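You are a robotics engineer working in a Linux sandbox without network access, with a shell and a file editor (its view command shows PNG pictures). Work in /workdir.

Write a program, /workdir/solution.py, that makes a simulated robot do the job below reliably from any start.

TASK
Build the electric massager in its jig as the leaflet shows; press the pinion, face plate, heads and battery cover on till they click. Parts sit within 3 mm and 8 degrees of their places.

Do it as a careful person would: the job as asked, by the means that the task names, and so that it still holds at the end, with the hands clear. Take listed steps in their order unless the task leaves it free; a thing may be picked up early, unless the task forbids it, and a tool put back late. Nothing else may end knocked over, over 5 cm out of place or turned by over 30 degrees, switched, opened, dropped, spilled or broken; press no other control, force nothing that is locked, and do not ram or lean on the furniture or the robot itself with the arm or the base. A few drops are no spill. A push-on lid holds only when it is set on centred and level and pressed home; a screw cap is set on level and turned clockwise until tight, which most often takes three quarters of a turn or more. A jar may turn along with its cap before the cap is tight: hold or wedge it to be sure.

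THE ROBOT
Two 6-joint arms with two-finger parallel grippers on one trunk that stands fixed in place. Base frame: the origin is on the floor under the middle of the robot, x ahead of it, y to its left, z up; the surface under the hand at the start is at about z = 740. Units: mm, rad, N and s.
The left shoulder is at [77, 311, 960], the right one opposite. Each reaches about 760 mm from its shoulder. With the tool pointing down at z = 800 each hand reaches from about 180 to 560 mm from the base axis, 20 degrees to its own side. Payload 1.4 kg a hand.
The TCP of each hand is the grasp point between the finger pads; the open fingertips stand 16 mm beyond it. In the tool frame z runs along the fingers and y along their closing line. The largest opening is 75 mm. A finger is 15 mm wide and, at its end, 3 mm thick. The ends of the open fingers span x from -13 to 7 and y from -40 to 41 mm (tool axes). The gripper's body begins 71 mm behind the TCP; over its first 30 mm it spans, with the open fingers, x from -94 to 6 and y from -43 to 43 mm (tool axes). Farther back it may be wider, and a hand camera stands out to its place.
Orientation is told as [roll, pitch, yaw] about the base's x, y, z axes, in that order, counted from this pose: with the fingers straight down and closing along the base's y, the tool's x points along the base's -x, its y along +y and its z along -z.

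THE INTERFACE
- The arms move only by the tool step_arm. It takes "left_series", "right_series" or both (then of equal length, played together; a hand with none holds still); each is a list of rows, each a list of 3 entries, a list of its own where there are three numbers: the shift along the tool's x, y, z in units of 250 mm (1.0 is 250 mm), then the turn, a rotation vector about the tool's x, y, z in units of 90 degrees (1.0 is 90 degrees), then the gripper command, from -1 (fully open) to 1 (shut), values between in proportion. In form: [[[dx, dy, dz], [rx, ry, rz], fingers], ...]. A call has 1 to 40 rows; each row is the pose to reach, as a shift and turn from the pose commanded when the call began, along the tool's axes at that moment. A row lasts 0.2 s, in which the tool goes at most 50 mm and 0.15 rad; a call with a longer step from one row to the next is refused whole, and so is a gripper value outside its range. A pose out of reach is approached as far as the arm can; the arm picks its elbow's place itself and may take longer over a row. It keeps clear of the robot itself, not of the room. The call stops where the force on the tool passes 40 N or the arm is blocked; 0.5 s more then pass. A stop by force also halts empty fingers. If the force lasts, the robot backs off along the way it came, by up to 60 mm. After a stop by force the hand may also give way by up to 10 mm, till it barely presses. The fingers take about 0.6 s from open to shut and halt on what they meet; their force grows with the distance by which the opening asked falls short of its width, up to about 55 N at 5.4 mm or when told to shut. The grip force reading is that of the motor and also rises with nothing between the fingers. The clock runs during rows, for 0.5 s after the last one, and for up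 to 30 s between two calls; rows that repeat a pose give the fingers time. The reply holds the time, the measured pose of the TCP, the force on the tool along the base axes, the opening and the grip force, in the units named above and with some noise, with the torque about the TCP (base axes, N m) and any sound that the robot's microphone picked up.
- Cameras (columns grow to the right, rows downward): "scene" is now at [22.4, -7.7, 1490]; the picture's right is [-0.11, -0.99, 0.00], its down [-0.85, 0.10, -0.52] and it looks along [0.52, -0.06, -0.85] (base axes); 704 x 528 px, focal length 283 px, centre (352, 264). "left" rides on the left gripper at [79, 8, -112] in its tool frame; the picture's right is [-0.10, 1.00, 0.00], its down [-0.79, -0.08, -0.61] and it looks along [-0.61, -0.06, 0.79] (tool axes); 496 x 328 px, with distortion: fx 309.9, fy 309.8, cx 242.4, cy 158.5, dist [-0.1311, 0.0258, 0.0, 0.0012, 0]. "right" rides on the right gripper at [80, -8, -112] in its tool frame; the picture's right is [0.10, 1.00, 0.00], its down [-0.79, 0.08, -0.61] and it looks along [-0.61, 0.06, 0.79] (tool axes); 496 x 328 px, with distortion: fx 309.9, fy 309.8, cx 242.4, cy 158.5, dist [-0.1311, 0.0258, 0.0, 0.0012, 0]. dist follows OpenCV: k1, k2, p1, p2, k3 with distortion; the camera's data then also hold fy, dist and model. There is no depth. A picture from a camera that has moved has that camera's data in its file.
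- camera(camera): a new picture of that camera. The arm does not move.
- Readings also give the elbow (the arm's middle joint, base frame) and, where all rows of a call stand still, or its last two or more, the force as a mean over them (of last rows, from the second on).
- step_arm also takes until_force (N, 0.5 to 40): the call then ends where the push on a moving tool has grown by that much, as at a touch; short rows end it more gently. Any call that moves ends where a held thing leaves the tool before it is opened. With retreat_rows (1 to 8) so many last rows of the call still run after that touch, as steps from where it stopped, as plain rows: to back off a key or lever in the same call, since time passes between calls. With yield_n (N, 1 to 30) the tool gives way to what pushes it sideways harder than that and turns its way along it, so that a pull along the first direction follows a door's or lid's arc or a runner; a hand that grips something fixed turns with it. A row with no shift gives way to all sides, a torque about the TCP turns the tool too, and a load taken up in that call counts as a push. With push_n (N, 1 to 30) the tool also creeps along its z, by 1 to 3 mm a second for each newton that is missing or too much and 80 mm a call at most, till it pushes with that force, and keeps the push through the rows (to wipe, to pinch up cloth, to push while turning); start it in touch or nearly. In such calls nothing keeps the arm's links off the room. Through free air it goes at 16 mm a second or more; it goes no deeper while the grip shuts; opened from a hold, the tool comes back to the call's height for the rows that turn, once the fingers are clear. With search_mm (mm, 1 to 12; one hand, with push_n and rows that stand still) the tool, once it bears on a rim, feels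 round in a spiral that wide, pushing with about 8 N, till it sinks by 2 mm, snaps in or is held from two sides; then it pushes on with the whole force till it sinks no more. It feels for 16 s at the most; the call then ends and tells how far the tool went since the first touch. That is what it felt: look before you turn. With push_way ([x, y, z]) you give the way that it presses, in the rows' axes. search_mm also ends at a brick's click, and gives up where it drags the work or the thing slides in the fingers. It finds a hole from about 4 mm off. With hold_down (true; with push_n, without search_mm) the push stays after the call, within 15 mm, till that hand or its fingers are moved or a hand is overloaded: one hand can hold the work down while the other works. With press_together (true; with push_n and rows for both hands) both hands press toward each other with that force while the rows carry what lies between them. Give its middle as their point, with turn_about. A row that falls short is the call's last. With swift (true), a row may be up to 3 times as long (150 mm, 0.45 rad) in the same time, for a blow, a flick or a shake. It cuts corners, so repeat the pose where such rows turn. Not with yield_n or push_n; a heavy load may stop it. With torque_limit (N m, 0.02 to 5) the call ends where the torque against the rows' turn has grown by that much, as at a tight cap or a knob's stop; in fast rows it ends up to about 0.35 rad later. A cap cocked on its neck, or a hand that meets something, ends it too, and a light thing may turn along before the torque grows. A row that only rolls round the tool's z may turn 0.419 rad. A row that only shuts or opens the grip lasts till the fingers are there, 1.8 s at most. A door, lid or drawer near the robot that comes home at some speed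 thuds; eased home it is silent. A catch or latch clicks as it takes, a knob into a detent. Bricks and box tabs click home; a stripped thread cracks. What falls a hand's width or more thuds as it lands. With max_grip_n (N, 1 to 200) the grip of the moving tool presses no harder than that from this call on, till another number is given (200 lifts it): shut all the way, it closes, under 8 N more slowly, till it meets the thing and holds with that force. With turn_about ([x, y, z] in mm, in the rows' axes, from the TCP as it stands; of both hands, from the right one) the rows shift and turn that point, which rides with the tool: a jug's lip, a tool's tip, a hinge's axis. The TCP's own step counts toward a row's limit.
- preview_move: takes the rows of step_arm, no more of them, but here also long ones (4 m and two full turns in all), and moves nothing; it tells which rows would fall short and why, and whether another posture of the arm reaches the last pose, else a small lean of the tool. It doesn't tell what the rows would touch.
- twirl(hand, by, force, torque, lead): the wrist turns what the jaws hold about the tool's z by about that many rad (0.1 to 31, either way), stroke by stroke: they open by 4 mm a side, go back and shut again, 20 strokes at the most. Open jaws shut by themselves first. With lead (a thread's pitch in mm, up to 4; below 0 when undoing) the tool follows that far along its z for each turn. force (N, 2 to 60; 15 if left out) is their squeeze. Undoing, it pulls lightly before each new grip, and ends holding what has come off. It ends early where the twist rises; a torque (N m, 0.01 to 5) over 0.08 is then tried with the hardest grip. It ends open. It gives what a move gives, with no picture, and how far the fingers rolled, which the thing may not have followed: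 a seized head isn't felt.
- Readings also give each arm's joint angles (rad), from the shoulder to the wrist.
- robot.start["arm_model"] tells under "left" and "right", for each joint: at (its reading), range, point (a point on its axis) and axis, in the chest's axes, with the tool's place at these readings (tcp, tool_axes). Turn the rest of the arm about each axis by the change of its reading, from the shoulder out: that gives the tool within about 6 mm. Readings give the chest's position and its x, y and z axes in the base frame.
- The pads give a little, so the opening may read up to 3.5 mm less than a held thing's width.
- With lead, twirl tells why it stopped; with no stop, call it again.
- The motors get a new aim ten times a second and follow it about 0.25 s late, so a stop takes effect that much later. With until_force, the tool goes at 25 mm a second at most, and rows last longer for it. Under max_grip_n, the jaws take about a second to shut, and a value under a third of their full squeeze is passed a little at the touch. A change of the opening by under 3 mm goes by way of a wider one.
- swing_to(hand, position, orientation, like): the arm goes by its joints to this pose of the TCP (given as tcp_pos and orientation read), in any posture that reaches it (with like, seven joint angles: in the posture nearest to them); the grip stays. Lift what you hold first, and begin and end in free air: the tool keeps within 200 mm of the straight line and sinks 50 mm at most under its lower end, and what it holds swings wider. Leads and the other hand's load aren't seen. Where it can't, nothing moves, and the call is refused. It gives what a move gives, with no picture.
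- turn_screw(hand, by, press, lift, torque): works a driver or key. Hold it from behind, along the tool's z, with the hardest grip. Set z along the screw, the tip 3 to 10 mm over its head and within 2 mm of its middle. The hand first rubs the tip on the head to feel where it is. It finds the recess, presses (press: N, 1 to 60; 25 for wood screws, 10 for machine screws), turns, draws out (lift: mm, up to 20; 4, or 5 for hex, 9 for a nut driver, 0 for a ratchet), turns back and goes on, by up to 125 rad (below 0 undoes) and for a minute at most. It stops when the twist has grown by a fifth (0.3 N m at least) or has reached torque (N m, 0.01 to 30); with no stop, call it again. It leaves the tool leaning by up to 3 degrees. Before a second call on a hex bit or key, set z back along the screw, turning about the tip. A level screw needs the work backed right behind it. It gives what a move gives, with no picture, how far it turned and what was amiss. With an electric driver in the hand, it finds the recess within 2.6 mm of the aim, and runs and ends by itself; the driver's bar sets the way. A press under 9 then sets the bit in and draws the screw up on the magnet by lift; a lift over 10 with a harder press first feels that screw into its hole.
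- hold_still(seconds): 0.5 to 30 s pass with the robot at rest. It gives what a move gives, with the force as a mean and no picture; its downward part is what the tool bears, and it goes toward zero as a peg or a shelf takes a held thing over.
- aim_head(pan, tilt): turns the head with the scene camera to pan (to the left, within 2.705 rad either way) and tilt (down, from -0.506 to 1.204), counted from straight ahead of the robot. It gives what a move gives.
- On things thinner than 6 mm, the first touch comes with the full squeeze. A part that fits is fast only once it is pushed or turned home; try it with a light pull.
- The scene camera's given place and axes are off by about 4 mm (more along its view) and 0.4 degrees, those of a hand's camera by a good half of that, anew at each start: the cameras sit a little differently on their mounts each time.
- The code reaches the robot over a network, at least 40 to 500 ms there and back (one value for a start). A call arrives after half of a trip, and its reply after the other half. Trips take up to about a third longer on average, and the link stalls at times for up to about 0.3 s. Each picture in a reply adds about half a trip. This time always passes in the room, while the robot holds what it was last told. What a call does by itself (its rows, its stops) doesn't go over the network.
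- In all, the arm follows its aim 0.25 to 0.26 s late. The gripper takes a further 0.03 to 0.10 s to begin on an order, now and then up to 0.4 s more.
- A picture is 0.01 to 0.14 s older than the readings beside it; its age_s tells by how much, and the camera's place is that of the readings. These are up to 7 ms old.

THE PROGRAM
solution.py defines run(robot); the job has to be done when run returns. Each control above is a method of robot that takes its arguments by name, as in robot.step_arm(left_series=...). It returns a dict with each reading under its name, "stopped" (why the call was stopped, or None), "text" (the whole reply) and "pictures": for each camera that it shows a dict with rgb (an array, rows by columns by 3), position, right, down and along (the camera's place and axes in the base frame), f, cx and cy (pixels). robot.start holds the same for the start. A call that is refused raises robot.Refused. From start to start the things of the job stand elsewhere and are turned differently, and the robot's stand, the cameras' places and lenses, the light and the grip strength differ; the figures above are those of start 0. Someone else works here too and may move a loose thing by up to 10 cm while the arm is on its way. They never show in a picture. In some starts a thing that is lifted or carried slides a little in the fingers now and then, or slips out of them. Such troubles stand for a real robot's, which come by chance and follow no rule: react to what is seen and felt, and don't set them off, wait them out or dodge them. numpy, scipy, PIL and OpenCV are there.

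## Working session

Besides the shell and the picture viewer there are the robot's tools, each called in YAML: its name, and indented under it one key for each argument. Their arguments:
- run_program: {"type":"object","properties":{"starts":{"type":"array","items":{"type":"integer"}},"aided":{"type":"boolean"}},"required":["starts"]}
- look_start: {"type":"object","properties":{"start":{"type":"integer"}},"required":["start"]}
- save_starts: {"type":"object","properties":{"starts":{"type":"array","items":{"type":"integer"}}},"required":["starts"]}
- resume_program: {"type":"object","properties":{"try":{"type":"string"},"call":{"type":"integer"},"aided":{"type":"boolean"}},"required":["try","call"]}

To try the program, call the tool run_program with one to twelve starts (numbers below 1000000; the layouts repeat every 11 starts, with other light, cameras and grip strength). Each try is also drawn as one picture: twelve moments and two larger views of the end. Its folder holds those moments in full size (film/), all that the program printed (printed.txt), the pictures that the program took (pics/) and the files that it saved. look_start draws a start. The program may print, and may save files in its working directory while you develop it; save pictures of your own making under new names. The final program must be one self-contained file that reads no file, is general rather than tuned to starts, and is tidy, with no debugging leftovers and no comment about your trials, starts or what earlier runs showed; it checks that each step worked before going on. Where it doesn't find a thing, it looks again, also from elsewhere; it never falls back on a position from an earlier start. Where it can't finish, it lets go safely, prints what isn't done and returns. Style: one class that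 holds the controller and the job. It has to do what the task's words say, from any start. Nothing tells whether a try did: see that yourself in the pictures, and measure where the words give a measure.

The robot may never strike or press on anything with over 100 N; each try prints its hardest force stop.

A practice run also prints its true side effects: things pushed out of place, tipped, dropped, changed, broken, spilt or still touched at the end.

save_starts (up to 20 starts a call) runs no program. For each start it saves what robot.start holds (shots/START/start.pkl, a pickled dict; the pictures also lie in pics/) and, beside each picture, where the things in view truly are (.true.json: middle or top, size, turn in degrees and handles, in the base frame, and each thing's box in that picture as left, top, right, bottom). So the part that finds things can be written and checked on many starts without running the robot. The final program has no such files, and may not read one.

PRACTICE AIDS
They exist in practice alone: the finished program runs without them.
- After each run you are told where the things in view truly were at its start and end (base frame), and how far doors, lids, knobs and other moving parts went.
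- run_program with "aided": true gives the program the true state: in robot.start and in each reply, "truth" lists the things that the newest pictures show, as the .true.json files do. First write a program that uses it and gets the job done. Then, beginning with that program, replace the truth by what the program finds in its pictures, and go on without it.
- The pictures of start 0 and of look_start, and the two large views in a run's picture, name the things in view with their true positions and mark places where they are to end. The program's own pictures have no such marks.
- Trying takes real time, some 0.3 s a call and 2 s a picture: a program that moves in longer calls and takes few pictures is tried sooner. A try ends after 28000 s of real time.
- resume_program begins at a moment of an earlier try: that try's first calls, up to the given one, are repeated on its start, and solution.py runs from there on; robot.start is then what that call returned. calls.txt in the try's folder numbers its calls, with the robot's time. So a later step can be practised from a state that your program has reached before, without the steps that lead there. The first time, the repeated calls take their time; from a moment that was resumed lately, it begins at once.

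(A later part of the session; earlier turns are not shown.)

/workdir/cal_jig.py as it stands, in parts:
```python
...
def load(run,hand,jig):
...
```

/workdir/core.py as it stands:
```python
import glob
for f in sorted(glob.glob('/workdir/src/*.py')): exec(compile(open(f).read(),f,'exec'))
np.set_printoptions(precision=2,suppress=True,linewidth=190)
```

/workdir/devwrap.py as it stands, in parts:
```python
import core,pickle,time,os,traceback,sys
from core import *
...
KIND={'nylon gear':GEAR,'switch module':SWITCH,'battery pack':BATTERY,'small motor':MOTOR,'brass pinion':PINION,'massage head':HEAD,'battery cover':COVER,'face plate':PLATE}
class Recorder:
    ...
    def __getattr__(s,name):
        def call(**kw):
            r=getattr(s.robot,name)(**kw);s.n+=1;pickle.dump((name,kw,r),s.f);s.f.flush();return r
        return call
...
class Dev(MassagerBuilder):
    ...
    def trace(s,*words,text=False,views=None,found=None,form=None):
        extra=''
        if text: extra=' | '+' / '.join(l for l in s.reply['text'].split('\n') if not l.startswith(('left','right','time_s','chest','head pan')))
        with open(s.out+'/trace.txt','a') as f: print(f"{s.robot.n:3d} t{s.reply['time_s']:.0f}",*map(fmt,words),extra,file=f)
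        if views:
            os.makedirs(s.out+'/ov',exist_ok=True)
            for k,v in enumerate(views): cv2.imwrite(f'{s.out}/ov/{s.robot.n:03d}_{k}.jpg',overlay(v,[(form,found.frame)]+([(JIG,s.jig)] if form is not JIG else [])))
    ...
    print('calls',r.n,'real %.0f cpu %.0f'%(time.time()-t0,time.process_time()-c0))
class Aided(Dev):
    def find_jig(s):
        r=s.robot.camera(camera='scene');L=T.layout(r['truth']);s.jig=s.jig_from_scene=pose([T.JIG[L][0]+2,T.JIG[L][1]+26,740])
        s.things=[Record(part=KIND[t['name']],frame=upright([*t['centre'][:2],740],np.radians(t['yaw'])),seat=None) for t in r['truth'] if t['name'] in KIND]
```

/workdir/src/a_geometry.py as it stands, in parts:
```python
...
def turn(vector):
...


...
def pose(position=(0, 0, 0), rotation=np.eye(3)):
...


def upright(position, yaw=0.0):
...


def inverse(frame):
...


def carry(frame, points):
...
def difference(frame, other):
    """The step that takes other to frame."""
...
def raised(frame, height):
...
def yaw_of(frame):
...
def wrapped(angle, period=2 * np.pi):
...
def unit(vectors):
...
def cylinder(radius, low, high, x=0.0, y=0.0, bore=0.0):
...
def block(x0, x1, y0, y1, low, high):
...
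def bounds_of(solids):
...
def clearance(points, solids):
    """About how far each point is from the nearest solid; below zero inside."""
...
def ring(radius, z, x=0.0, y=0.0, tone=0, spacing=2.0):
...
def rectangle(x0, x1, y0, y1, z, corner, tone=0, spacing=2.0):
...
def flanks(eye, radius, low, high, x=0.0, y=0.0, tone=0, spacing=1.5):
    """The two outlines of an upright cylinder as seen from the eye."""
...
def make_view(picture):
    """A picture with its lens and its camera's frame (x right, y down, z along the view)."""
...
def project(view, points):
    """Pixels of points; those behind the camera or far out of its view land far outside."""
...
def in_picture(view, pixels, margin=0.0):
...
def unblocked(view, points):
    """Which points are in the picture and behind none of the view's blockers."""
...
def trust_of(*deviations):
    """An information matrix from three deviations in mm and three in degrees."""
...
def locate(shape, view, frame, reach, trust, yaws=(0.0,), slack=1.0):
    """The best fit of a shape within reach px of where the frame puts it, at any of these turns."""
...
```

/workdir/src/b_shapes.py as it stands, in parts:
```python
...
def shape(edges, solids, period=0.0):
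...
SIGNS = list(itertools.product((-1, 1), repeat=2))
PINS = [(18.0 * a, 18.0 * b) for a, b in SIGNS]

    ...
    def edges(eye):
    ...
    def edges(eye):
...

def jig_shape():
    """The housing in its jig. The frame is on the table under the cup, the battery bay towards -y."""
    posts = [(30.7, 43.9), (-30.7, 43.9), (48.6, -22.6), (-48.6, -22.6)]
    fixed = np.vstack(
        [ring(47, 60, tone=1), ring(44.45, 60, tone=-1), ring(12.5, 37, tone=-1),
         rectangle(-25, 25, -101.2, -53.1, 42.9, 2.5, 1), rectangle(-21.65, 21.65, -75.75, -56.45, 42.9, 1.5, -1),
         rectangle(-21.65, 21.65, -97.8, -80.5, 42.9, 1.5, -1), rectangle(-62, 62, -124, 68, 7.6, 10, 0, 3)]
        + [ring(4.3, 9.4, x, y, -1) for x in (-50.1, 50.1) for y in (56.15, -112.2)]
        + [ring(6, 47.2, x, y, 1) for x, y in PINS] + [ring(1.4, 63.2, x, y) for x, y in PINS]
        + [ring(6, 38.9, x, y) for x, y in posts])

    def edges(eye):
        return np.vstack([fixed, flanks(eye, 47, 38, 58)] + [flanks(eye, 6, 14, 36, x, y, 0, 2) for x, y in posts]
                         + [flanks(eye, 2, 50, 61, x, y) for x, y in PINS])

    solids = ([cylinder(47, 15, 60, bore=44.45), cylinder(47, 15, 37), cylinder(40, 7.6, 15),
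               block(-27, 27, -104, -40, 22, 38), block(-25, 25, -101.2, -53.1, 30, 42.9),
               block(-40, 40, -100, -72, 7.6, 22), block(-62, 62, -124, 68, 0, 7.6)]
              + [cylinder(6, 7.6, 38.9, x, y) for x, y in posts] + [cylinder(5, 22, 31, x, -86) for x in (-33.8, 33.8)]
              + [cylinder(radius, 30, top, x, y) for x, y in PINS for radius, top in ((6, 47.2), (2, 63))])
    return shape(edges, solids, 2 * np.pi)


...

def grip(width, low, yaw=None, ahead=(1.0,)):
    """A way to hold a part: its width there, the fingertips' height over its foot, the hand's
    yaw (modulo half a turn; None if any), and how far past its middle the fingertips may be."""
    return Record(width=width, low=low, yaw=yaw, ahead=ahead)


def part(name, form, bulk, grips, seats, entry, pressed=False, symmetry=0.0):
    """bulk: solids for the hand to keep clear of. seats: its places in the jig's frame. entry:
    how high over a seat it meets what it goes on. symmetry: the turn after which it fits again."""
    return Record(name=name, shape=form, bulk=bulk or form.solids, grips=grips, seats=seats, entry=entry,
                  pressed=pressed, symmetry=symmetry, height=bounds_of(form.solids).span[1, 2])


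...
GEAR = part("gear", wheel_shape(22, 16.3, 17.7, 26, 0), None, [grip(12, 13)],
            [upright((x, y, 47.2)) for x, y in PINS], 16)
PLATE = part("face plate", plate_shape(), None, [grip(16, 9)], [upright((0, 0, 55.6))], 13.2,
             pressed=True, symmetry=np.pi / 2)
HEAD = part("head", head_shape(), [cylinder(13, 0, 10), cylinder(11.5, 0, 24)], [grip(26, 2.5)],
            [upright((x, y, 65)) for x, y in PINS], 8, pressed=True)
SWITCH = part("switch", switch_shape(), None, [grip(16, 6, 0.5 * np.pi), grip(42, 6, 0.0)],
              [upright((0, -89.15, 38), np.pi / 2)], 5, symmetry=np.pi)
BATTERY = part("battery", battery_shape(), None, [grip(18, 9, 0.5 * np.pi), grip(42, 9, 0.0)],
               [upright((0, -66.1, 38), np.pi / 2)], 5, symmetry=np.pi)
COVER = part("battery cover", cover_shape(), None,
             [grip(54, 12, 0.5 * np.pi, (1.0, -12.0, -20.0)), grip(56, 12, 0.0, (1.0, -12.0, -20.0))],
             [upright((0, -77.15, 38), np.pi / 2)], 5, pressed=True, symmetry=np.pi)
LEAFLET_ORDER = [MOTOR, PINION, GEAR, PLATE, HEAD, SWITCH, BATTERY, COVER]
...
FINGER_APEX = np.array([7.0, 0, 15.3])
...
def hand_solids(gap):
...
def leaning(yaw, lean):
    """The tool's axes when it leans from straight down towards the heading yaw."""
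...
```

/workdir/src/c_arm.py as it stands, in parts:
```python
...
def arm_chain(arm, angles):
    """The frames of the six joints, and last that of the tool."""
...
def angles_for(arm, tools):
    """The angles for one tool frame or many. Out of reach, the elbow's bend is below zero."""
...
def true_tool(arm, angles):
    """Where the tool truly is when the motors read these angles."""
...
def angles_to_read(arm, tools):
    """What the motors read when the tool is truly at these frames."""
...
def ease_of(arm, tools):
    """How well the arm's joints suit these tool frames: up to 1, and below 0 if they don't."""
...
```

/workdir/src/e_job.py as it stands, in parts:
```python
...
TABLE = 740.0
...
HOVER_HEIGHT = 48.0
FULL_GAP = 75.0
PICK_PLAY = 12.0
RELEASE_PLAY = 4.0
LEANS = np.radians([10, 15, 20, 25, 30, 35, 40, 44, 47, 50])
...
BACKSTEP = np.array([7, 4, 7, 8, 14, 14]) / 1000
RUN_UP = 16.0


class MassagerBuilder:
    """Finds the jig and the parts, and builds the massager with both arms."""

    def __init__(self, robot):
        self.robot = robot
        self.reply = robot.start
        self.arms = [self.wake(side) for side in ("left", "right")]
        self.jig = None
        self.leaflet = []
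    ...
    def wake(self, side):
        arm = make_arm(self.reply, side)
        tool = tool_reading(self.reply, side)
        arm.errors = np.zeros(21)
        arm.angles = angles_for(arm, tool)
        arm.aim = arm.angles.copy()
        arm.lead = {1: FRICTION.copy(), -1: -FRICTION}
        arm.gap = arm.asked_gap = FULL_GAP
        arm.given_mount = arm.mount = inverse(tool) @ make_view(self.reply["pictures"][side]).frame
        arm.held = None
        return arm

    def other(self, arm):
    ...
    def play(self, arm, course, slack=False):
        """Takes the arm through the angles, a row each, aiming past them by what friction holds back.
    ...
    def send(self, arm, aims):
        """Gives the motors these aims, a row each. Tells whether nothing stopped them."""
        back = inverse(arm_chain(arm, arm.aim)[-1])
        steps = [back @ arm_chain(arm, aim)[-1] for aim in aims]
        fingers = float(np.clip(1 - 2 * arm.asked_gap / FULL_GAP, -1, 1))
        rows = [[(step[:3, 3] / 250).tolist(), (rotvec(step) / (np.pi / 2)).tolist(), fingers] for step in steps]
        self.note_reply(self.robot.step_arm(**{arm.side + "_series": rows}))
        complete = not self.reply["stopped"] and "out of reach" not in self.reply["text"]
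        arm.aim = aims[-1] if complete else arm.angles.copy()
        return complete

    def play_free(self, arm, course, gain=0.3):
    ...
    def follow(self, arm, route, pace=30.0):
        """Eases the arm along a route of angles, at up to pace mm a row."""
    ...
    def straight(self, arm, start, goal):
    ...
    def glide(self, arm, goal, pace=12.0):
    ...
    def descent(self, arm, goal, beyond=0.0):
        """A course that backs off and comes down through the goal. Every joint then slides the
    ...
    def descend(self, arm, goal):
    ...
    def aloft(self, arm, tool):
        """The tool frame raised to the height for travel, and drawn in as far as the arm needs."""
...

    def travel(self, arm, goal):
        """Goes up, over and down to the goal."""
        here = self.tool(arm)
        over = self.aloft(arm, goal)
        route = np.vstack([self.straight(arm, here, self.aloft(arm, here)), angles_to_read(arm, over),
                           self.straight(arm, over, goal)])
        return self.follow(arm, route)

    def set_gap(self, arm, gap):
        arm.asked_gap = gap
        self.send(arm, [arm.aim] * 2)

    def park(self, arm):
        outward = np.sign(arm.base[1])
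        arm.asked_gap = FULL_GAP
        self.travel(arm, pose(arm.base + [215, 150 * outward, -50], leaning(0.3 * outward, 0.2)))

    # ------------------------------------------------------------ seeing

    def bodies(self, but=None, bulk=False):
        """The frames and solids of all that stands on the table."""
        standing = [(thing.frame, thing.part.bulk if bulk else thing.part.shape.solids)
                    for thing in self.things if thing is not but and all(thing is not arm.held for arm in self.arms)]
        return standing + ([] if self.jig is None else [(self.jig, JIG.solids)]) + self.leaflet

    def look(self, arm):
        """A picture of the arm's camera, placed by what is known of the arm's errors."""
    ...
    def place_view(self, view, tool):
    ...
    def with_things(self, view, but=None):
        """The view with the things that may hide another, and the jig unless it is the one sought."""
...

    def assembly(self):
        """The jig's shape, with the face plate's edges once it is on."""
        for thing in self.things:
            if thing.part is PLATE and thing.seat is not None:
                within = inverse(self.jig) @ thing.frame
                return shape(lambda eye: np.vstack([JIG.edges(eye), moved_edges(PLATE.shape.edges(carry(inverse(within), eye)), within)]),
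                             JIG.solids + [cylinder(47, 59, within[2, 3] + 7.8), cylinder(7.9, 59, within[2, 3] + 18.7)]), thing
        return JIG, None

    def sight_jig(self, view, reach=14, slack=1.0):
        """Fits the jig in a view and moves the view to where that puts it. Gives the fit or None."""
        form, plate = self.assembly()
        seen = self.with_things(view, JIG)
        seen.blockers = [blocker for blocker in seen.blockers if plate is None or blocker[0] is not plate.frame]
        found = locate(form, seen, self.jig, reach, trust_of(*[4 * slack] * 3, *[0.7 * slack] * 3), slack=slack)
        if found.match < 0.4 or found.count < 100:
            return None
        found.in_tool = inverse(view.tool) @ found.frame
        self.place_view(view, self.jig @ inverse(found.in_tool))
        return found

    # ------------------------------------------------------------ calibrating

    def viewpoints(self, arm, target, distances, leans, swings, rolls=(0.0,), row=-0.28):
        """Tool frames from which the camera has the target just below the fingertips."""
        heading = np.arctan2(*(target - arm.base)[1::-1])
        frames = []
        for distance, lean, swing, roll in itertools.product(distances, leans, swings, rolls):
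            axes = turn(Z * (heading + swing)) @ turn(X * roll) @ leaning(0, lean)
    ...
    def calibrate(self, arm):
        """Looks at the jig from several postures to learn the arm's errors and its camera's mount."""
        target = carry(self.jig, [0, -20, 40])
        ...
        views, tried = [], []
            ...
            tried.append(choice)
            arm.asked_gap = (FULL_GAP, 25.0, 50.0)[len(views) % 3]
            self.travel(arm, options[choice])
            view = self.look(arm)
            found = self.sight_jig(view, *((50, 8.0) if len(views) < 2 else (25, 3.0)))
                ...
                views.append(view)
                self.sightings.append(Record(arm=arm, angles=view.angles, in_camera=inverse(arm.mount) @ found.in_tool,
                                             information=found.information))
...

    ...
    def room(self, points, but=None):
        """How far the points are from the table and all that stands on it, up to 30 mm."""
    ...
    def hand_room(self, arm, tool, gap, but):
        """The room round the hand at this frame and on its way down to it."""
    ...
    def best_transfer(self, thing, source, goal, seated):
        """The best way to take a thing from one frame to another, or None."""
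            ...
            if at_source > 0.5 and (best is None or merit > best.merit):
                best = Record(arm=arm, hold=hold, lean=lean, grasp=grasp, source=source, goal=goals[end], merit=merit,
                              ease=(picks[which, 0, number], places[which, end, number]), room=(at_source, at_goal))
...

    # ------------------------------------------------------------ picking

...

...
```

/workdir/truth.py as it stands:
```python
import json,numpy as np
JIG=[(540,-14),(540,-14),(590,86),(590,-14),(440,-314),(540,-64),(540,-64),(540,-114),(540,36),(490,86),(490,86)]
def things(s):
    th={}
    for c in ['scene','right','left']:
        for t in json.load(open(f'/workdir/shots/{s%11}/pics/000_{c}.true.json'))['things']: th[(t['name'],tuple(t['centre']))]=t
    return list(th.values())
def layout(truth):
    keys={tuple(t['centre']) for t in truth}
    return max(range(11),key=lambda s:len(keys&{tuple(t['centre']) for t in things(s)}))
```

```bash
cd /workdir && cp src/e_job.py v/e_job_v1.py && python3 - <<'E'
p='/workdir/src/b_shapes.py';s=open(p).read()
old=s[s.index('def jig_shape():'):s.index('def grip(')]
new='''def jig_shapes():
    """The jig's base, the housing that lies loose in it, and the two as one. Their frame is on
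    the table under the cup, with the battery bay towards -y."""
    posts = [(30.7, 43.9), (-30.7, 43.9), (48.6, -22.6), (-48.6, -22.6)]
    base = np.vstack([rectangle(-62, 62, -124, 68, 7.6, 10, 0, 3)] + [ring(6, 38.9, x, y) for x, y in posts]
                     + [ring(4.3, 9.4, x, y, -1) for x in (-50.1, 50.1) for y in (56.15, -112.2)])
    housing = np.vstack(
        [ring(47, 60, tone=1), ring(44.45, 60, tone=-1), ring(12.5, 37, tone=-1),
         rectangle(-25, 25, -101.2, -53.1, 42.9, 2.5, 1), rectangle(-21.65, 21.65, -75.75, -56.45, 42.9, 1.5, -1),
         rectangle(-21.65, 21.65, -97.8, -80.5, 42.9, 1.5, -1)]
        + [ring(6, 47.2, x, y, 1) for x, y in PINS] + [ring(1.4, 63.2, x, y) for x, y in PINS])

    def base_edges(eye):
        return np.vstack([base] + [flanks(eye, 6, 14, 36, x, y, 0, 2) for x, y in posts])

    def housing_edges(eye):
        return np.vstack([housing, flanks(eye, 47, 38, 58)] + [flanks(eye, 2, 50, 61, x, y) for x, y in PINS])

    solids = ([cylinder(47, 15, 60, bore=44.45), cylinder(47, 15, 37), cylinder(40, 7.6, 15),
               block(-27, 27, -104, -40, 22, 38), block(-25, 25, -101.2, -53.1, 30, 42.9),
               block(-40, 40, -100, -72, 7.6, 22), block(-62, 62, -124, 68, 0, 7.6)]
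              + [cylinder(6, 7.6, 38.9, x, y) for x, y in posts] + [cylinder(5, 22, 31, x, -86) for x in (-33.8, 33.8)]
              + [cylinder(radius, 30, top, x, y) for x, y in PINS for radius, top in ((6, 47.2), (2, 63))])
    return (shape(base_edges, solids), shape(housing_edges, solids),
            shape(lambda eye: np.vstack([base_edges(eye), housing_edges(eye)]), solids))


def with_plate(form):
    """The housing's shape once the face plate covers its cup."""
    plate = np.vstack([ring(47, 63.4, tone=1), ring(47, 60), ring(7.05, 74.6), ring(7.9, 63.4)])
    return shape(lambda eye: np.vstack([form.edges(eye), plate, flanks(eye, 7.9, 64, 73.5)]),
                 form.solids + [cylinder(47, 59, 63.4), cylinder(7.9, 59, 74.3)])


BASE, HOUSING, JIG = jig_shapes()


'''
s=s.replace(old,new)
s=s.replace("PINS = [(18.0 * a, 18.0 * b) for a, b in SIGNS]","PINS = [(-18.0 * a, -18.0 * b) for a, b in SIGNS]")
s=s.replace('''def part(name, form, bulk, grips, seats, entry, pressed=False, symmetry=0.0):''','''def part(name, form, bulk, grips, seats, entry, pressed=False, symmetry=0.0, brim=None):''')
s=s.replace("pressed=pressed, symmetry=symmetry, height=bounds_of(form.solids).span[1, 2])","pressed=pressed, symmetry=symmetry, brim=brim, height=bounds_of(form.solids).span[1, 2],\n                  radius=max(solid.radius or np.hypot(*solid.span[1, :2]) for solid in form.solids))")
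s=s.replace("[upright((x, y, 47.2)) for x, y in PINS], 16)","[upright((x, y, 47.2)) for x, y in PINS], 16, brim=(11, 4.85))")
s=s.replace("pressed=True, symmetry=np.pi / 2)","pressed=True, symmetry=np.pi / 2, brim=(34, 7.8))")
s=s.replace("[upright((x, y, 65)) for x, y in PINS], 8,","[upright((x, y, 65.5)) for x, y in PINS], 7.7,")
open(p,'w').write(s)

p='/workdir/src/e_job.py';s=open(p).read()
s=s.replace('''class MassagerBuilder:''','''class Setback(Exception):
    """A step has gone wrong, and has to begin again."""


class MassagerBuilder:''')
s=s.replace('''        arm.held = None
        return arm''','''        arm.held, arm.parked = None, False
        return arm''')
s=s.replace('''        arm.aim = aims[-1] if complete else arm.angles.copy()
        return complete
''','''        arm.aim, arm.parked = aims[-1] if complete else arm.angles.copy(), False
        if not complete:
            self.trace("INCOMPLETE", self.reply["stopped"], arm.gap, text=True)
        if arm.held and arm.gap < arm.held.width - 5:
            raise Setback(f"the {arm.held.part.name} slipped out")
        return complete
''')
old=s[s.index('    def travel('):s.index('    def set_gap')]
new='''    def travel(self, arm, goal):
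        """Goes up, over and down to the goal."""
        here = self.tool(arm)
        up, over = self.aloft(arm, here), self.aloft(arm, goal)
        across = np.linspace(angles_to_read(arm, up), angles_to_read(arm, over), 6)[1:-1]
        across = angles_to_read(arm, np.array([self.aloft(arm, true_tool(arm, angles)) for angles in across] + [over]))
        if not self.follow(arm, np.vstack([self.straight(arm, here, up), across, self.straight(arm, over, goal)])):
            raise Setback(f"the {arm.side} arm was stopped on its way")

'''
s=s.replace(old,new)
old=s[s.index('    def park('):s.index('    # ------------------------------------------------------------ seeing')]
new='''    def park(self, arm):
        if not arm.parked:
            outward = np.sign(arm.base[1])
            self.travel(arm, pose(arm.base + [215, 150 * outward, -50], leaning(0.3 * outward, 0.2)))
            arm.parked = True

    def go(self, arm, goal, gap):
        """Gets the other arm out of the way, and travels to the goal while the fingers take the gap."""
        self.park(self.other(arm))
        arm.asked_gap = gap
        self.travel(arm, goal)

'''
s=s.replace(old,new)
old=s[s.index('    def assembly('):s.index('    # ------------------------------------------------------------ calibrating')]
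new='''    def sight_jig(self, view, reach=14, slack=1.0):
        """Fits the jig in a view. Gives the fit, or None if the jig isn't there."""
        plate = next((thing for thing in self.things if thing.part is PLATE and thing.seat is not None), None)
        whole, housing = (with_plate(form) if plate else form for form in (JIG, HOUSING))
        seen = self.with_things(view, JIG)
        seen.blockers = [blocker for blocker in seen.blockers if not plate or blocker[0] is not plate.frame]
        trust = trust_of(*[4 * slack] * 3, *[0.7 * slack] * 3)
        found = locate(whole, seen, self.jig, reach, trust, slack=slack)
        if found.match < 0.35 or found.count < 100:
            return None
        if slack == 1:
            base = fit(shape(BASE.edges, whole.solids), [seen], found.frame, found.frame, trust, FINE)
            spread = np.linalg.inv(base.information + trust) + np.linalg.inv(trust_of(0.8, 0.8, 0.2, 0.1, 0.1, 0.7))
            found = fit(housing, [seen], found.frame, base.frame, np.linalg.inv(spread), FINE)
        return found

'''
s=s.replace(old,new)
s=s.replace('''            arm.asked_gap = (FULL_GAP, 25.0, 50.0)[len(views) % 3]
            self.travel(arm, options[choice])
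''','''            self.go(arm, options[choice], (FULL_GAP, 25.0, 50.0)[len(views) % 3])
''')
s=s.replace("in_camera=inverse(arm.mount) @ found.in_tool,","in_camera=inverse(view.frame) @ found.frame,")
s=s.replace("RUN_UP = 16.0\n","RUN_UP = 16.0\nFINE = (1.5, 1.2, 0.9, 0.7, 0.7)\n")
old=s[s.index('    # ------------------------------------------------------------ picking'):]
new='''    def loose(self, part):
        return [thing for thing in self.things if thing.part is part and thing.seat is None]

    def free_spots(self, thing):
        """Places on the table, amid the things that lie there, with room to set this one down."""
        outline = ConvexHull([other.frame[:2, 3] for other in self.things] + self.trodden)
        spots = np.array(list(itertools.product(range(250, 650, 20), range(-700, 700, 20), [TABLE + 4.0])))
        spots = spots[(spots[:, :2] @ outline.equations[:, :2].T + outline.equations[:, 2]).max(1) < 0]
        free = np.min([clearance(carry(inverse(frame), spots), solids) for frame, solids in self.bodies(thing, True)], 0) - thing.part.radius
        return spots[free > 12], free[free > 12]

    def best_relay(self, thing, seat):
        """The best way to set a thing down where it can be gripped well for its seat, or None."""
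        spots, free = self.free_spots(thing)
        taker = min(self.arms, key=lambda arm: np.linalg.norm(arm.base - thing.frame[:3, 3]))
        setter = min(self.arms, key=lambda arm: np.linalg.norm(arm.base - seat[:3, 3]))
        strain = sum(np.abs(np.linalg.norm((spots - arm.base)[:, :2], axis=1) - 440) for arm in (taker, setter))
        cost = strain - 4 * np.minimum(free, 70) + np.maximum(0, 200 - np.linalg.norm(spots - self.jig[:3, 3], axis=1))
        yaws = np.arange(0, np.pi, np.pi / 9) if thing.part.symmetry == np.pi else (0.0,)
        best = None
        for _ in range(4):
            if not np.isfinite(cost).any() or (best and best.merit > GOOD_MERIT):
                break
            spot = spots[np.argmin(cost)]
            cost[np.linalg.norm(spots - spot, axis=1) < 70] = np.inf
            for yaw in yaws:
                middle = upright([*spot[:2], TABLE], yaw)
                first = self.best_transfer(thing, thing.frame, middle, False)
                second = first and self.best_transfer(thing, middle, seat, True)
                if second:
                    first.merit = second.merit + 0.1 * (first.merit - 2)
                    best = first if not best or first.merit > best.merit else best
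        return best

    def best_plan(self, part, seat):
        """How to get one of the loose parts of this kind to the seat, or nearer to it; or None."""
        self.known_room = {}
        plans = [self.best_transfer(thing, thing.frame, seat, True) for thing in self.loose(part)]
        best = max(filter(None, plans), key=lambda plan: plan.merit, default=None)
        if best and (best.merit > GOOD_MERIT or best.thing.relays > 1):
            return best
        for thing in self.loose(part):
            relay = self.best_relay(thing, seat)
            if relay and (not best or relay.merit > best.merit + 0.35):
                return relay
        return best

    # ------------------------------------------------------------ searching

    def search(self, satisfied, near, spread):
        """Looks over the table, round that place first, till it is satisfied. Tells whether it is."""
        grid = np.array(list(itertools.product(range(220, 800, 25), range(-800, 801, 25), [TABLE + 10.0])))
        chance = np.exp(-np.linalg.norm((grid - near)[:, :2], axis=1) / spread)
        chance *= np.min([np.linalg.norm((grid - arm.base)[:, :2], axis=1) for arm in self.arms], 0) < 740
        options = []
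        for arm in self.arms:
            tools = np.array([pose(arm.base + turn(Z * heading) @ [out, 0, 0] + Z * (TABLE + height - arm.base[2]), leaning(heading + swing, lean))
                              for heading in np.arange(-1.2, 1.3, 0.2) for out in (230, 310, 390, 470)
                              for height, lean in ((150, 0.0), (190, 0.25)) for swing in (-0.6, 0, 0.6)])
            tools = tools[(ease_of(arm, tools) > 0.4) & (tools[:, 0, 3] < self.jig[0, 3] + 20)
                          & (np.sign(arm.base[1]) * tools[:, 1, 3] > -120)]
            lens = make_view(self.robot.start["pictures"][arm.side])
            for tool in tools:
                lens.frame, lens.blockers = tool @ arm.mount, [(tool, hand_solids(FULL_GAP), 4.0), (self.jig, [cylinder(47, 0, 70)], 0.0)]
                distance = np.linalg.norm(grid - lens.frame[:3, 3], axis=1)
                shown = distance < 470
                shown[shown] = in_picture(lens, project(lens, grid[shown]), 22) & unblocked(lens, grid[shown])
                options.append(Record(arm=arm, tool=tool, shown=shown * np.clip((520 - distance) / 170, 0, 0.85)))
        for _ in range(24):
            if satisfied():
                return True
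            best = max(options, key=lambda option: chance @ option.shown * (1.0 if option.arm.parked else 1.4))
            options = [option for option in options if option is not best]
            chance *= 1 - best.shown
            self.go(best.arm, best.tool, FULL_GAP)
            self.take_stock(self.look(best.arm))
        return satisfied()

    def take_stock(self, view):
        """Brings the list of loose things up to date with what a view shows."""
        for part, frame in self.detect(view):
            known = [thing for thing in self.loose(part) if np.linalg.norm(thing.frame[:3, 3] - frame[:3, 3]) < 15]
            if not known:
                self.things.append(Record(part=part, frame=frame, seat=None, relays=0))
                self.trodden.append(frame[:2, 3])

    def forget(self, thing):
        self.things = [other for other in self.things if other is not thing]
        self.last_seen = thing.frame[:3, 3]

    # ------------------------------------------------------------ picking

    def sight(self, thing, view, reach):
        """Brings the frame of a thing that stands on the table up to date. Gives up the step if it is gone."""
        form = thing.part.shape
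        yaws = np.arange(4) * form.period / 4 if 0 < form.period < 1 else (0.0,)
        found = locate(form, self.with_things(view, thing), thing.frame, reach, trust_of(8, 8, 2, 0.5, 0.5, 6), yaws)
        self.trace("sight", found.match, found.count, difference(found.frame, thing.frame), views=[self.with_things(view, thing)], found=found, form=form)
        if found.match < 0.3 or not self.confirm(thing, found):
            self.forget(thing)
            raise Setback(f"the {thing.part.name} isn't where it was")
        thing.frame = found.frame

    def confirm(self, thing, found):
        return True

    def grasp_at(self, plan):
        """The tool's frame for the planned grasp on the thing as it now stands."""
        yaw, frame, symmetry = yaw_of(plan.source), plan.thing.frame, plan.thing.part.symmetry
        if plan.hold.yaw is not None:
            yaw += wrapped(yaw_of(frame) - yaw, symmetry)
        return upright(frame[:3, 3], yaw) @ plan.grasp

    def pick(self, plan):
        arm, hold, thing = plan.arm, plan.hold, plan.thing
        self.go(arm, raised(self.grasp_at(plan), max(25.0, HOVER_HEIGHT - hold.low)), hold.width + PICK_PLAY)
        self.sight(thing, self.look(arm), 25)
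        for _ in range(4):
            self.descend(arm, self.grasp_at(plan))
            view = self.look(arm)
            self.sight(thing, view, 8)
            miss = difference(self.grasp_at(plan), view.tool)
            across = miss[:3] @ view.tool[:3, 1]
            self.trace("grasp miss", miss)
            if abs(across) < 2.0 and abs(miss[2]) < 1.2 and np.linalg.norm(miss[:2] - across * view.tool[:2, 1]) < 1.8:
                break
        self.set_gap(arm, 0.0)
        self.trace("gripped", arm.gap, self.reply[arm.side + "_grasp_force"])
        if abs(arm.gap + 1.5 - hold.width) > 3:
            raise Setback(f"the {thing.part.name} isn't gripped well")
        thing.in_tool = thing.as_gripped = squared_up(inverse(view.tool) @ thing.frame, hold)
        thing.width = arm.gap
        arm.held = thing

    def let_go(self, arm, gap):
        """Opens the fingers without springing aside, and lifts them clear."""
        self.relax(arm)
        arm.held = None
        self.set_gap(arm, gap)
        self.glide(arm, raised(self.tool(arm), 45))

    def set_down(self, plan):
        arm, thing = plan.arm, plan.thing
        goal = plan.goal @ plan.grasp
        foot = (goal @ thing.in_tool)[2, 3] - TABLE
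        self.travel(arm, raised(goal, HOVER_HEIGHT))
        self.descend(arm, raised(goal, 2 - foot))
        for _ in range(4):
            before = self.tool(arm)[2, 3]
            self.bear_down(arm, 5)
            if before - self.tool(arm)[2, 3] < 2:
                break
        thing.frame = self.tool(arm) @ thing.in_tool
        thing.relays += 1
        self.trace("set down", thing.frame[:3, 3], self.reply[arm.side + "_contact_force"])
        self.let_go(arm, plan.hold.width + PICK_PLAY)
        self.sight(thing, self.look(arm), 12)

    def draw_in(self, thing):
        """Draws a flat thing that is too far to grip nearer, with the fingertips on its brim."""
        centre, (radius, height) = thing.frame[:3, 3], thing.part.brim
        arm = min(self.arms, key=lambda arm: np.linalg.norm(arm.base - centre))
        inward, outline = unit((arm.base - centre) * [1, 1, 0]), ring(thing.part.radius, 4)[:, :3]
        pulls = [(length * np.cos(angle) - 10 * abs(angle), turn(Z * angle) @ inward, length)
                 for angle in np.radians(np.arange(-50, 51, 10)) for length in range(20, 101, 10)
                 if all(self.room(centre + outline + turn(Z * angle) @ inward * way + 20 * Z * up, thing) > 5
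                        for way in range(10, length + 1, 10) for up in (0, 1))]
        if not pulls:
            raise Setback(f"the {thing.part.name} can't be drawn nearer")
        _, way, length = max(pulls, key=lambda pull: pull[0])
        heading = np.arctan2(-inward[1], -inward[0])
        touches = np.array([pose(way * radius + Z * height - axes @ FINGER_APEX, axes) for lean in LEANS
                            for swing in (-0.3, -0.15, 0, 0.15, 0.3) for axes in [leaning(heading + swing, lean)]])
        ease = ease_of(arm, pose(centre) @ touches)
        self.known_room = {}
        touch = next((touches[k] for k in np.argsort(-ease) if ease[k] > 0 and all(
            self.hand_room(arm, pose(centre + way * share * length) @ touches[k], 0.0, thing) > 1 for share in (0, 0.5, 1))), None)
        if touch is None:
            raise Setback(f"the {thing.part.name} is out of reach")
        self.trace("DRAG", way, length, ease.max())
        self.go(arm, raised(pose(centre) @ touch, HOVER_HEIGHT - height), 0.0)
        self.sight(thing, self.look(arm), 25)
        self.descend(arm, raised(pose(thing.frame[:3, 3]) @ touch, 1))
        self.bear_down(arm, 9)
        self.trace("bearing", self.reply[arm.side + "_contact_force"])
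        self.slide(arm, way * length)
        self.trace("dragged", self.reply[arm.side + "_contact_force"])
        thing.frame = pose((self.tool(arm) @ inverse(touch))[:3, 3] * [1, 1, 0] + Z * TABLE, thing.frame[:3, :3])
        self.let_go(arm, 40.0)
        self.sight(thing, self.look(arm), 30)

    # ------------------------------------------------------------ placing

    def measure_held(self, arm, resting=None):
        """Where the held thing is against the housing. resting: the height of its foot, if it is known."""
        thing, view = arm.held, self.look(arm)
        housing = self.sight_jig(view) or self.sight_jig(view, 35, 3.0)
        if not housing:
            raise Setback("the housing isn't seen")
        self.place_view(view, self.jig @ inverse(housing.frame) @ view.tool)
        form, seen = thing.part.shape, self.with_things(view, thing)
        yaws = np.arange(4) * form.period / 4 if 0 < form.period < 1 else (0.0,)
        prior = view.tool @ thing.as_gripped
        first = locate(form, seen, view.tool @ thing.in_tool, 10, held_trust(view.tool, thing.part, 3.0), yaws)
        prior = prior @ upright(0 * Z, 0 if thing.part.symmetry == np.pi else yaw_of(inverse(prior) @ first.frame))
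        found = fit(form, [seen], first.frame, prior, held_trust(view.tool, thing.part, 1.0), FINE)
        self.trace("held", housing.match, first.match, found.match, difference(first.frame, found.frame), difference(found.frame, prior), views=[seen], found=found, form=form)
        if first.match > 1.15 * found.match:
            found = first
            thing.as_gripped = inverse(view.tool) @ found.frame
        if found.match < 0.25:
            raise Setback(f"the {thing.part.name} isn't seen in the fingers")
        if resting is not None:
            line_of_sight = unit(carry(found.frame, Z * thing.part.height / 2) - view.frame[:3, 3])
            shift = (resting - found.frame[2, 3]) * line_of_sight[2] / (line_of_sight[2] ** 2 + 0.1)
            self.trace("depth shift", shift)
            found.frame = pose(line_of_sight * np.clip(shift, -3, 3)) @ found.frame
        thing.in_tool = inverse(view.tool) @ found.frame
        return found.frame

    def goal_for(self, part, seat, frame):
        """The seat, turned as near to the frame as the part's symmetry allows."""
        twist = yaw_of(frame) - yaw_of(seat)
        return seat @ upright(0 * Z, twist - wrapped(twist, part.symmetry) if part.symmetry else twist)

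    def slide(self, arm, shift):
        """Moves the aim by the shift. Where the hand can't follow, the soft arm presses the harder for it."""
        start = arm_chain(arm, arm.aim)[-1]
        count = int(np.linalg.norm(shift) / 4) + 1
        aims = list(angles_for(arm, np.array([pose(shift * (k + 1) / count) @ start for k in range(count)])))
        return self.send(arm, aims + aims[-1:])

    def bear_down(self, arm, depth):
        return self.slide(arm, -depth * Z)

    def relax(self, arm):
        count = int(np.abs(arm.aim - arm.angles).max() / 0.04) + 1
        self.send(arm, list(np.linspace(arm.aim, arm.angles, count + 1)[1:]))

    def insert(self, plan, seat):
        arm, thing, part = plan.arm, plan.thing, plan.thing.part
        seat = self.goal_for(part, seat, plan.goal @ plan.grasp @ thing.in_tool)
        self.travel(arm, raised(seat, part.entry + 19) @ inverse(thing.in_tool))

        def now():
            return offset @ self.tool(arm) @ thing.in_tool

        def report(word):
            self.trace(word, difference(now(), seat), self.reply[arm.side + "_contact_force"], self.reply.get("heard", ""))

        blocked = False
        for attempt in range(14):
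            frame = self.measure_held(arm, seat[2, 3] + part.entry if blocked else None)
            seat = self.goal_for(part, seat, frame)
            offset = frame @ inverse(self.tool(arm) @ thing.in_tool)
            miss = difference(frame, seat)
            self.trace("align", miss)
            entry = inverse(offset) @ raised(seat, part.entry) @ inverse(thing.in_tool)
            if attempt == 0 or (not blocked and np.linalg.norm(miss[:2]) > 2):
                self.descend(arm, raised(entry, 3))
                continue
            self.play(arm, self.descent(arm, raised(entry, 3), 3 + min(part.entry + 1, 7)))
            report("lowered")
            blocked = now()[2, 3] - seat[2, 3] > part.entry - 2.0
            if blocked:
                self.bear_down(arm, 4)
                report("urged")
                blocked = now()[2, 3] - seat[2, 3] > part.entry - 2.5
            if not blocked:
                break
        else:
            raise Setback(f"the {part.name} won't go in")
        if "heard" not in self.reply:
            self.bear_down(arm, max(0, now()[2, 3] - seat[2, 3]) + 4)
            report("home")
        for step in range(8 if part.pressed else 0):
            if "snap" in str(self.reply.get("heard")) or self.reply[arm.side + "_contact_force"][2] > 26:
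                break
            self.bear_down(arm, 8)
            report("pushed")
        thing.frame, thing.seat = seat, seat
        self.let_go(arm, plan.hold.width + RELEASE_PLAY)
        view = self.look(arm)
        housing = self.sight_jig(view)
        if housing:
            self.place_view(view, self.jig @ inverse(housing.frame) @ view.tool)
            seen, form = self.with_things(view, thing), part.shape
            yaws = np.arange(4) * form.period / 4 if 0 < form.period < 1 else (0.0,)
            found = locate(form, seen, seat, 8, trust_of(2, 2, 3, 2, 2, 5), yaws)
            self.trace("rests at", difference(found.frame, seat), found.match, views=[seen], found=found, form=form)

    def trace(self, *words, **more):
        pass

    def recover(self):
        """Gets both hands empty and clear after a setback."""
        for arm in self.arms:
            if arm.held:
                self.trace("RECOVER", arm.gap, arm.held.width)
                thing, arm.held = arm.held, None
                thing.frame = self.tool(arm) @ thing.in_tool
                self.forget(thing)
                self.look(arm)
            if not arm.parked:
                self.let_go(arm, min(FULL_GAP, arm.gap + PICK_PLAY))

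    def install(self, part, seat):
        for _ in range(7):
            try:
                if not self.loose(part) and not self.search(lambda: self.loose(part), self.last_seen, 90):
                    return False
                plan = self.best_plan(part, self.jig @ seat)
                if not plan and not part.brim:
                    return False
                if not plan:
                    self.draw_in(self.loose(part)[0])
                    continue
                self.trace("PLAN", part.name, plan.seated, plan.arm.side, plan.hold.width, np.degrees(plan.lean), plan.ease, plan.room, plan.merit, plan.source[:2, 3], plan.goal[:2, 3])
                self.pick(plan)
                if plan.seated:
                    self.insert(plan, self.jig @ seat)
                    return True
                self.set_down(plan)
            except Setback as setback:
                self.trace("SETBACK", setback)
                self.recover()
        return False

    def lay_out(self):
        """Moves parts that the finished head would put out of reach."""
        for thing in [thing for part in (HEAD, SWITCH, BATTERY, COVER) for thing in self.loose(part)]:
            seat, real = self.jig @ thing.part.seats[0], self.things
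            self.things = real + [Record(part=HEAD, frame=self.jig @ place, seat=place) for place in HEAD.seats]
            self.known_room = {}
            spot = upright([*(self.jig[:2, 3] - [130, 0]), TABLE + 100])
            shut_in = np.linalg.norm(thing.frame[:2, 3] - self.jig[:2, 3]) < 200 and not any(
                self.best_transfer(thing, thing.frame, spot @ upright(0 * Z, yaw), False) for yaw in (0, 0.8, 1.6, 2.4))
            self.things, self.known_room = real, {}
            plan = shut_in and self.best_relay(thing, seat)
            self.trace("lay out", thing.part.name, shut_in, bool(plan)) if shut_in else None
            if plan:
                try:
                    self.pick(plan)
                    self.set_down(plan)
                except Setback as setback:
                    self.trace("SETBACK", setback)
                    self.recover()

    def build(self):
        for arm in self.arms:
            self.park(arm)
        self.find_jig()
        self.last_seen, self.trodden = self.jig[:3, 3], [self.jig[:2, 3]]
        for arm in self.arms:
            self.calibrate(arm)
            self.trace("calibrated", arm.errors[:9] * 57.3, arm.errors[9:12], difference(arm.mount, arm.given_mount), self.jig[:3, 3])
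        self.search(lambda: all(len(self.loose(part)) >= len(part.seats) for part in LEAFLET_ORDER), self.jig[:3, 3], 400)
        self.trace("found", len(self.things))
        self.lay_out()
        for part in LEAFLET_ORDER:
            for seat in part.seats:
                if not self.install(part, seat):
                    self.trace("FAILED", part.name)
                    print("FAILED", part.name)
                    return
        for arm in self.arms:
            self.park(arm)
        print("done")
'''
s=s.replace(old,new)
s=s.replace("best = Record(arm=arm, hold=hold,","best = Record(arm=arm, thing=thing, seated=seated, hold=hold,")
s=s.replace("RUN_UP = 16.0\n","RUN_UP = 16.0\nGOOD_MERIT = 2.0\n")
open(p,'w').write(s)
p='/workdir/src/b_shapes.py';s=open(p).read()
s+='''

def squared_up(in_tool, hold):
    """A part's frame in the tool once the pads have closed on it, and so centred and turned it."""
    across = in_tool[1, :3] * [1, 1, 0]
    if hold.yaw is not None:
        across = np.round(across)
    rotation = turn(np.cross(in_tool[:3, :3] @ unit(across), Y)) @ in_tool[:3, :3]
    middle = Z * (hold.low + 3)
    return pose(carry(in_tool, middle) * [1, 0, 1] - rotation @ middle, rotation)


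def held_trust(tool, part, slack):
    """The information matrix of a held part's frame. It can slide only along the pads."""
    axes = block_diag(tool[:3, :3], tool[:3, :3])
    spread = axes @ np.linalg.inv(trust_of(1.2 * slack, 0.5, 1.2 * slack, 0.6, 0.9 * slack, 0.6)) @ axes.T
    spread[5, 5] += 0.0 if part.symmetry == np.pi else 0.01
    return np.linalg.inv(spread)
'''
open(p,'w').write(s)
p='/workdir/devwrap.py';s=open(p).read()
s=s.replace("r=getattr(s.robot,name)(**kw);s.n+=1;","r=getattr(s.robot,name)(**kw);s.n+=1;s.last=r;")
s=s.replace("if not l.startswith(('left','right','time_s','chest','head pan'))","if not re.match(r'(left|right)_[a-z_ ]+:|time_s|chest|head pan|(left|right) joints allow',l)").replace("import core,","import re,core,")
s=s[:s.index('class Aided')]+'''class Aided(Dev):
    def find_jig(s):
        r=s.robot.camera(camera='scene');L=T.layout(r['truth']);s.jig=s.jig_from_scene=pose([T.JIG[L][0]+2,T.JIG[L][1]+26,740])
    def detect(s,view):
        out=[]
        for t in s.robot.last['truth']:
            if t['name'] in KIND and unblocked(s.with_things(view),np.array([t['centre']],float)+[0,0,25])[0] and abs(t['foot_top_z'][0]-740)<4:
                if t['tilt']>15: s.trace('TIPPED',t);continue
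                out.append((KIND[t['name']],upright([*t['centre'][:2],740],np.radians(t['yaw']))))
        return out
    def confirm(s,thing,found):
        d=[np.linalg.norm(np.array(t['centre'][:2])-found.frame[:2,3]) for t in s.robot.last['truth'] if KIND.get(t['name']) is thing.part]
        if d and min(d)>15: s.trace('FALSE SIGHT',min(d),found.match);return False
        return True
    def recover(s):
        for a in s.arms:
            if a.held:
                s.robot.camera(camera=a.side);s.trace('truth',[(t['centre'],t['tilt']) for t in s.robot.last['truth'] if KIND.get(t['name']) is a.held.part],s.tool(a)[:3,3])
        super().recover()
'''
open(p,'w').write(s)
E
cat > tplan.py <<'E'
from devwrap import *
def setup(s):
    b=MassagerBuilder(Record(start=pickle.load(open(f'shots/{s}/start.pkl','rb'))))
    b.jig=pose([T.JIG[s][0],T.JIG[s][1]+28,740])
    b.things=[Record(part=KIND[t['name']],frame=upright([*t['centre'][:2],740],np.radians(t['yaw'])),seat=None,relays=0) for t in T.things(s) if t['name'] in KIND]
    b.trodden=[b.jig[:2,3]]+[t.frame[:2,3] for t in b.things]
    return b
def desc(p):
    if p is None: return 'NONE'
    g=p.goal@p.grasp
    return f"{p.thing.part.name[:5]}{'' if p.seated else '>'+str(p.goal[:2,3].astype(int))} {p.arm.side[0]} w{p.hold.width} L{np.degrees(p.lean):.0f} y{np.degrees(np.arctan2(-g[0,1],g[1,1])):.0f} r{p.room[0]:.0f}/{p.room[1]:.0f} m{p.merit:.1f}"
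if __name__=='__main__':
  for s in map(int,sys.argv[1:]):
    b=setup(s);t0=time.time();print('==',s,T.JIG[s]);out=[]
    b.pick=lambda p:out.append('LAYOUT '+desc(p))
    def sd(p): p.thing.frame=p.goal;p.thing.relays+=1
    b.set_down=sd;b.lay_out()
    for part in LEAFLET_ORDER:
        for seat in part.seats:
            for k in range(3):
                if not b.loose(part): break
                p=b.best_plan(part,b.jig@seat);out.append(desc(p))
                if not p: b.things=[t for t in b.things if t is not b.loose(part)[0]];break
                if p.seated: p.thing.frame=b.jig@seat;p.thing.seat=seat;break
                sd(p)
    print('; '.join(out),round(time.time()-t0,1))
E
(python3 tplan.py 0 1 2 3 4 > v/p1.txt 2>&1 & python3 tplan.py 5 6 7 8 9 10 > v/p2.txt 2>&1; wait); cat v/p1.txt v/p2.txt
```

```text
== 0 (540, -14)
motor l w24 L30 y-50 r15/0 m1.8; pinio l w12 L30 y-0 r9/6 m2.9; gear l w12 L30 y-10 r15/6 m2.9; gear r w12 L30 y30 r15/6 m2.9; gear l w12 L25 y-20 r15/6 m3.0; gear l w12 L25 y-40 r15/6 m3.0; face  r w16 L30 y30 r11/4 m2.9; head r w26 L35 y30 r5/4 m2.8; head r w26 L35 y-10 r5/3 m2.5; head r w26 L35 y-0 r5/4 m2.7; switc>[370 -40] l w16 L25 y-90 r8/8 m1.9; switc r w16 L25 y-0 r8/0 m1.9; batte>[370 -40] l w18 L25 y-90 r11/11 m2.6; batte r w42 L35 y90 r11/4 m2.6; batte r w56 L35 y90 r14/7 m2.8 12.7
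== 1 (540, -14)
motor r w24 L30 y50 r15/0 m1.8; pinio r w12 L40 y80 r7/5 m2.2; gear l w12 L30 y-40 r9/6 m2.9; gear r w12 L30 y30 r15/6 m2.9; gear l w12 L25 y-0 r15/6 m3.0; gear l w12 L40 y10 r15/6 m2.4; face  r w16 L40 y30 r11/5 m2.6; head r w26 L35 y30 r5/4 m2.8; head l w26 L35 y-10 r5/3 m2.7; head r w26 L35 y-0 r5/4 m2.7; head r w26 L25 y20 r5/4 m3.0; switc r w16 L25 y-0 r8/0 m1.9; batte>[410 -20] l w42 L30 y-0 r11/11 m2.6; batte r w42 L35 y90 r11/4 m2.6; batte r w56 L35 y90 r14/7 m2.8 13.1
== 2 (590, 86)
motor l w24 L30 y-30 r15/0 m1.8; pinio l w12 L40 y-20 r7/6 m2.3; gear l w12 L30 y-0 r15/6 m2.9; gear l w12 L35 y-50 r15/6 m2.8; gear l w12 L25 y10 r15/6 m3.0; gear>[490 280] l w12 L47 y-0 r14/14 m2.8; gear l w12 L25 y-20 r15/6 m3.0; face >[410 120] r w16 L40 y70 r8/8 m2.9; face  l w16 L30 y-40 r11/5 m2.9; head l w26 L35 y20 r5/4 m2.8; head l w26 L35 y-10 r5/3 m2.7; head l w26 L25 y-10 r5/4 m3.0; head r w26 L44 y40 r5/4 m2.2; batte l w18 L40 y-0 r11/4 m2.2; batte r w54 L44 y-0 r14/2 m1.5 8.4
== 3 (590, -14)
motor l w24 L35 y-30 r15/0 m1.7; pinio l w12 L35 y-30 r9/6 m2.8; gear l w12 L40 y-40 r15/6 m2.6; gear r w12 L40 y30 r10/6 m2.6; gear l w12 L30 y-30 r15/6 m2.9; gear r w12 L35 y30 r15/6 m2.8; NONE; head l w26 L40 y-20 r5/7 m2.6; head r w26 L40 y30 r5/6 m2.6; head l w26 L35 y-10 r5/7 m2.8; head r w26 L35 y20 r5/5 m2.8; switc>[410 -20] l w42 L44 y-0 r8/8 m1.7; switc r w16 L30 y-0 r8/0 m1.8; batte>[410 -20] l w18 L25 y-90 r11/11 m2.1; batte r w18 L35 y-0 r11/1 m2.1; batte r w54 L30 y-0 r14/1 m1.9 9.5
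== 4 (440, -314)
motor>[410  40] l w24 L44 y20 r15/15 m1.7; motor r w24 L25 y50 r15/0 m1.8; pinio r w12 L25 y-40 r8/6 m3.0; gear r w12 L25 y40 r15/6 m3.0; gear r w12 L25 y-50 r15/6 m3.0; gear r w12 L30 y30 r15/6 m2.9; gear r w12 L30 y50 r15/6 m2.9; face  r w16 L25 y50 r11/5 m3.0; head r w26 L25 y40 r5/4 m3.0; head r w26 L25 y-60 r5/4 m3.0; head r w26 L25 y-40 r5/4 m3.0; head r w26 L25 y10 r5/4 m3.0; switc>[ 430 -540] r w42 L44 y-0 r8/8 m1.8; switc r w16 L25 y-0 r8/0 m1.9; batte r w42 L25 y-90 r11/3 m2.8; batte r w56 L35 y-90 r14/7 m2.8 14.3
== 5 (540, -64)
motor l w24 L35 y-30 r15/0 m1.7; pinio l w12 L35 y-50 r9/6 m2.8; gear r w12 L30 y30 r15/6 m2.9; gear l w12 L40 y-20 r15/6 m2.6; gear l w12 L30 y-10 r15/6 m2.9; gear l w12 L35 y-10 r15/6 m2.8; face  r w16 L25 y30 r11/4 m3.0; head r w26 L30 y20 r5/4 m2.9; head r w26 L35 y-10 r5/3 m2.7; head r w26 L30 y-10 r5/4 m2.9; head r w26 L25 y80 r5/4 m3.0; switc>[370   0] l w16 L25 y-90 r8/8 m1.9; switc r w42 L25 y90 r8/0 m1.9; batte r w42 L40 y90 r11/4 m2.4; batte r w56 L30 y90 r14/6 m2.9 13.8
== 6 (540, -64)
LAYOUT batte>[ 490 -280] r w18 L35 y90 r2/11 m2.7; motor l w24 L35 y-40 r15/0 m1.7; pinio l w12 L40 y-0 r9/4 m2.6; gear r w12 L30 y30 r15/6 m2.9; gear l w12 L40 y-20 r10/6 m2.6; gear l w12 L30 y-0 r15/6 m2.9; gear l w12 L44 y-30 r14/6 m2.1; face  r w16 L25 y30 r11/4 m3.0; head r w26 L30 y20 r5/4 m2.9; head r w26 L35 y-10 r5/3 m2.7; head r w26 L30 y-10 r5/4 m2.9; head r w26 L35 y40 r5/4 m2.7; switc>[410 -20] l w16 L25 y-90 r8/8 m1.9; switc r w16 L25 y-0 r8/0 m1.9; batte r w42 L30 y90 r11/3 m2.8; batte r w56 L30 y90 r14/6 m2.9 14.0
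== 7 (540, -114)
motor r w24 L25 y-30 r15/0 m1.8; pinio l w12 L40 y-20 r4/6 m2.6; gear r w12 L25 y30 r15/6 m3.0; gear r w12 L30 y60 r15/6 m2.9; gear l w12 L35 y-60 r15/6 m2.8; gear l w12 L40 y-50 r15/6 m2.6; face  r w16 L25 y50 r11/5 m3.0; head r w26 L25 y40 r5/4 m3.0; head r w26 L35 y-10 r5/3 m2.7; head r w26 L25 y-30 r5/4 m3.0; head r w26 L25 y10 r5/4 m3.0; switc r w16 L30 y-0 r3/0 m1.6; batte r w42 L25 y90 r11/3 m2.8; batte r w56 L25 y90 r14/6 m3.0 11.4
== 8 (540, 36)
motor l w24 L25 y-0 r15/0 m1.8; pinio l w12 L25 y10 r9/6 m3.0; gear l w12 L25 y-0 r15/6 m3.0; gear l w12 L30 y-0 r15/6 m2.9; gear l w12 L25 y-70 r13/6 m3.0; gear l w12 L40 y-10 r9/6 m2.6; face  r w16 L35 y40 r11/5 m2.8; head l w26 L25 y10 r5/4 m2.9; head>[370   0] r w26 L44 y20 r5/5 m2.8; head l w26 L35 y-70 r5/4 m2.8; head r w26 L40 y-0 r5/4 m2.4; head r w26 L40 y10 r5/4 m2.4; switc l w16 L35 y-0 r8/1 m1.8; batte l w18 L30 y-0 r11/2 m2.2; batte r w56 L40 y90 r14/7 m2.5 13.5
== 9 (490, 86)
motor l w24 L25 y60 r15/0 m1.8; pinio l w12 L25 y40 r9/6 m3.0; gear l w12 L25 y-10 r15/6 m3.0; gear l w12 L25 y-30 r15/6 m3.0; gear l w12 L25 y-90 r15/6 m3.0; gear l w12 L25 y-100 r15/6 m3.0; face  r w16 L35 y50 r11/5 m2.8; head l w26 L25 y-100 r5/4 m3.0; head l w26 L25 y-70 r5/4 m3.0; head l w26 L20 y-20 r5/4 m2.9; head r w26 L30 y40 r5/4 m2.9; switc l w42 L25 y-90 r8/0 m1.9; batte l w42 L25 y-90 r11/3 m2.8; batte r w56 L30 y90 r14/6 m2.9 9.8
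== 10 (490, 86)
motor l w24 L25 y30 r15/0 m1.8; pinio l w12 L25 y30 r9/6 m3.0; gear l w12 L25 y10 r15/6 m3.0; gear l w12 L25 y10 r15/6 m3.0; gear l w12 L25 y30 r15/6 m3.0; gear l w12 L40 y10 r15/6 m2.5; face  l w16 L30 y-50 r11/5 m2.9; head l w26 L25 y20 r5/4 m3.0; head l w26 L25 y-60 r5/4 m3.0; head l w26 L25 y-20 r5/4 m3.0; head r w26 L30 y40 r5/4 m2.9; switc l w16 L25 y-0 r8/0 m1.9; batte l w42 L20 y-90 r3/3 m2.4; batte r w56 L30 y90 r14/6 m2.9 11.7
```

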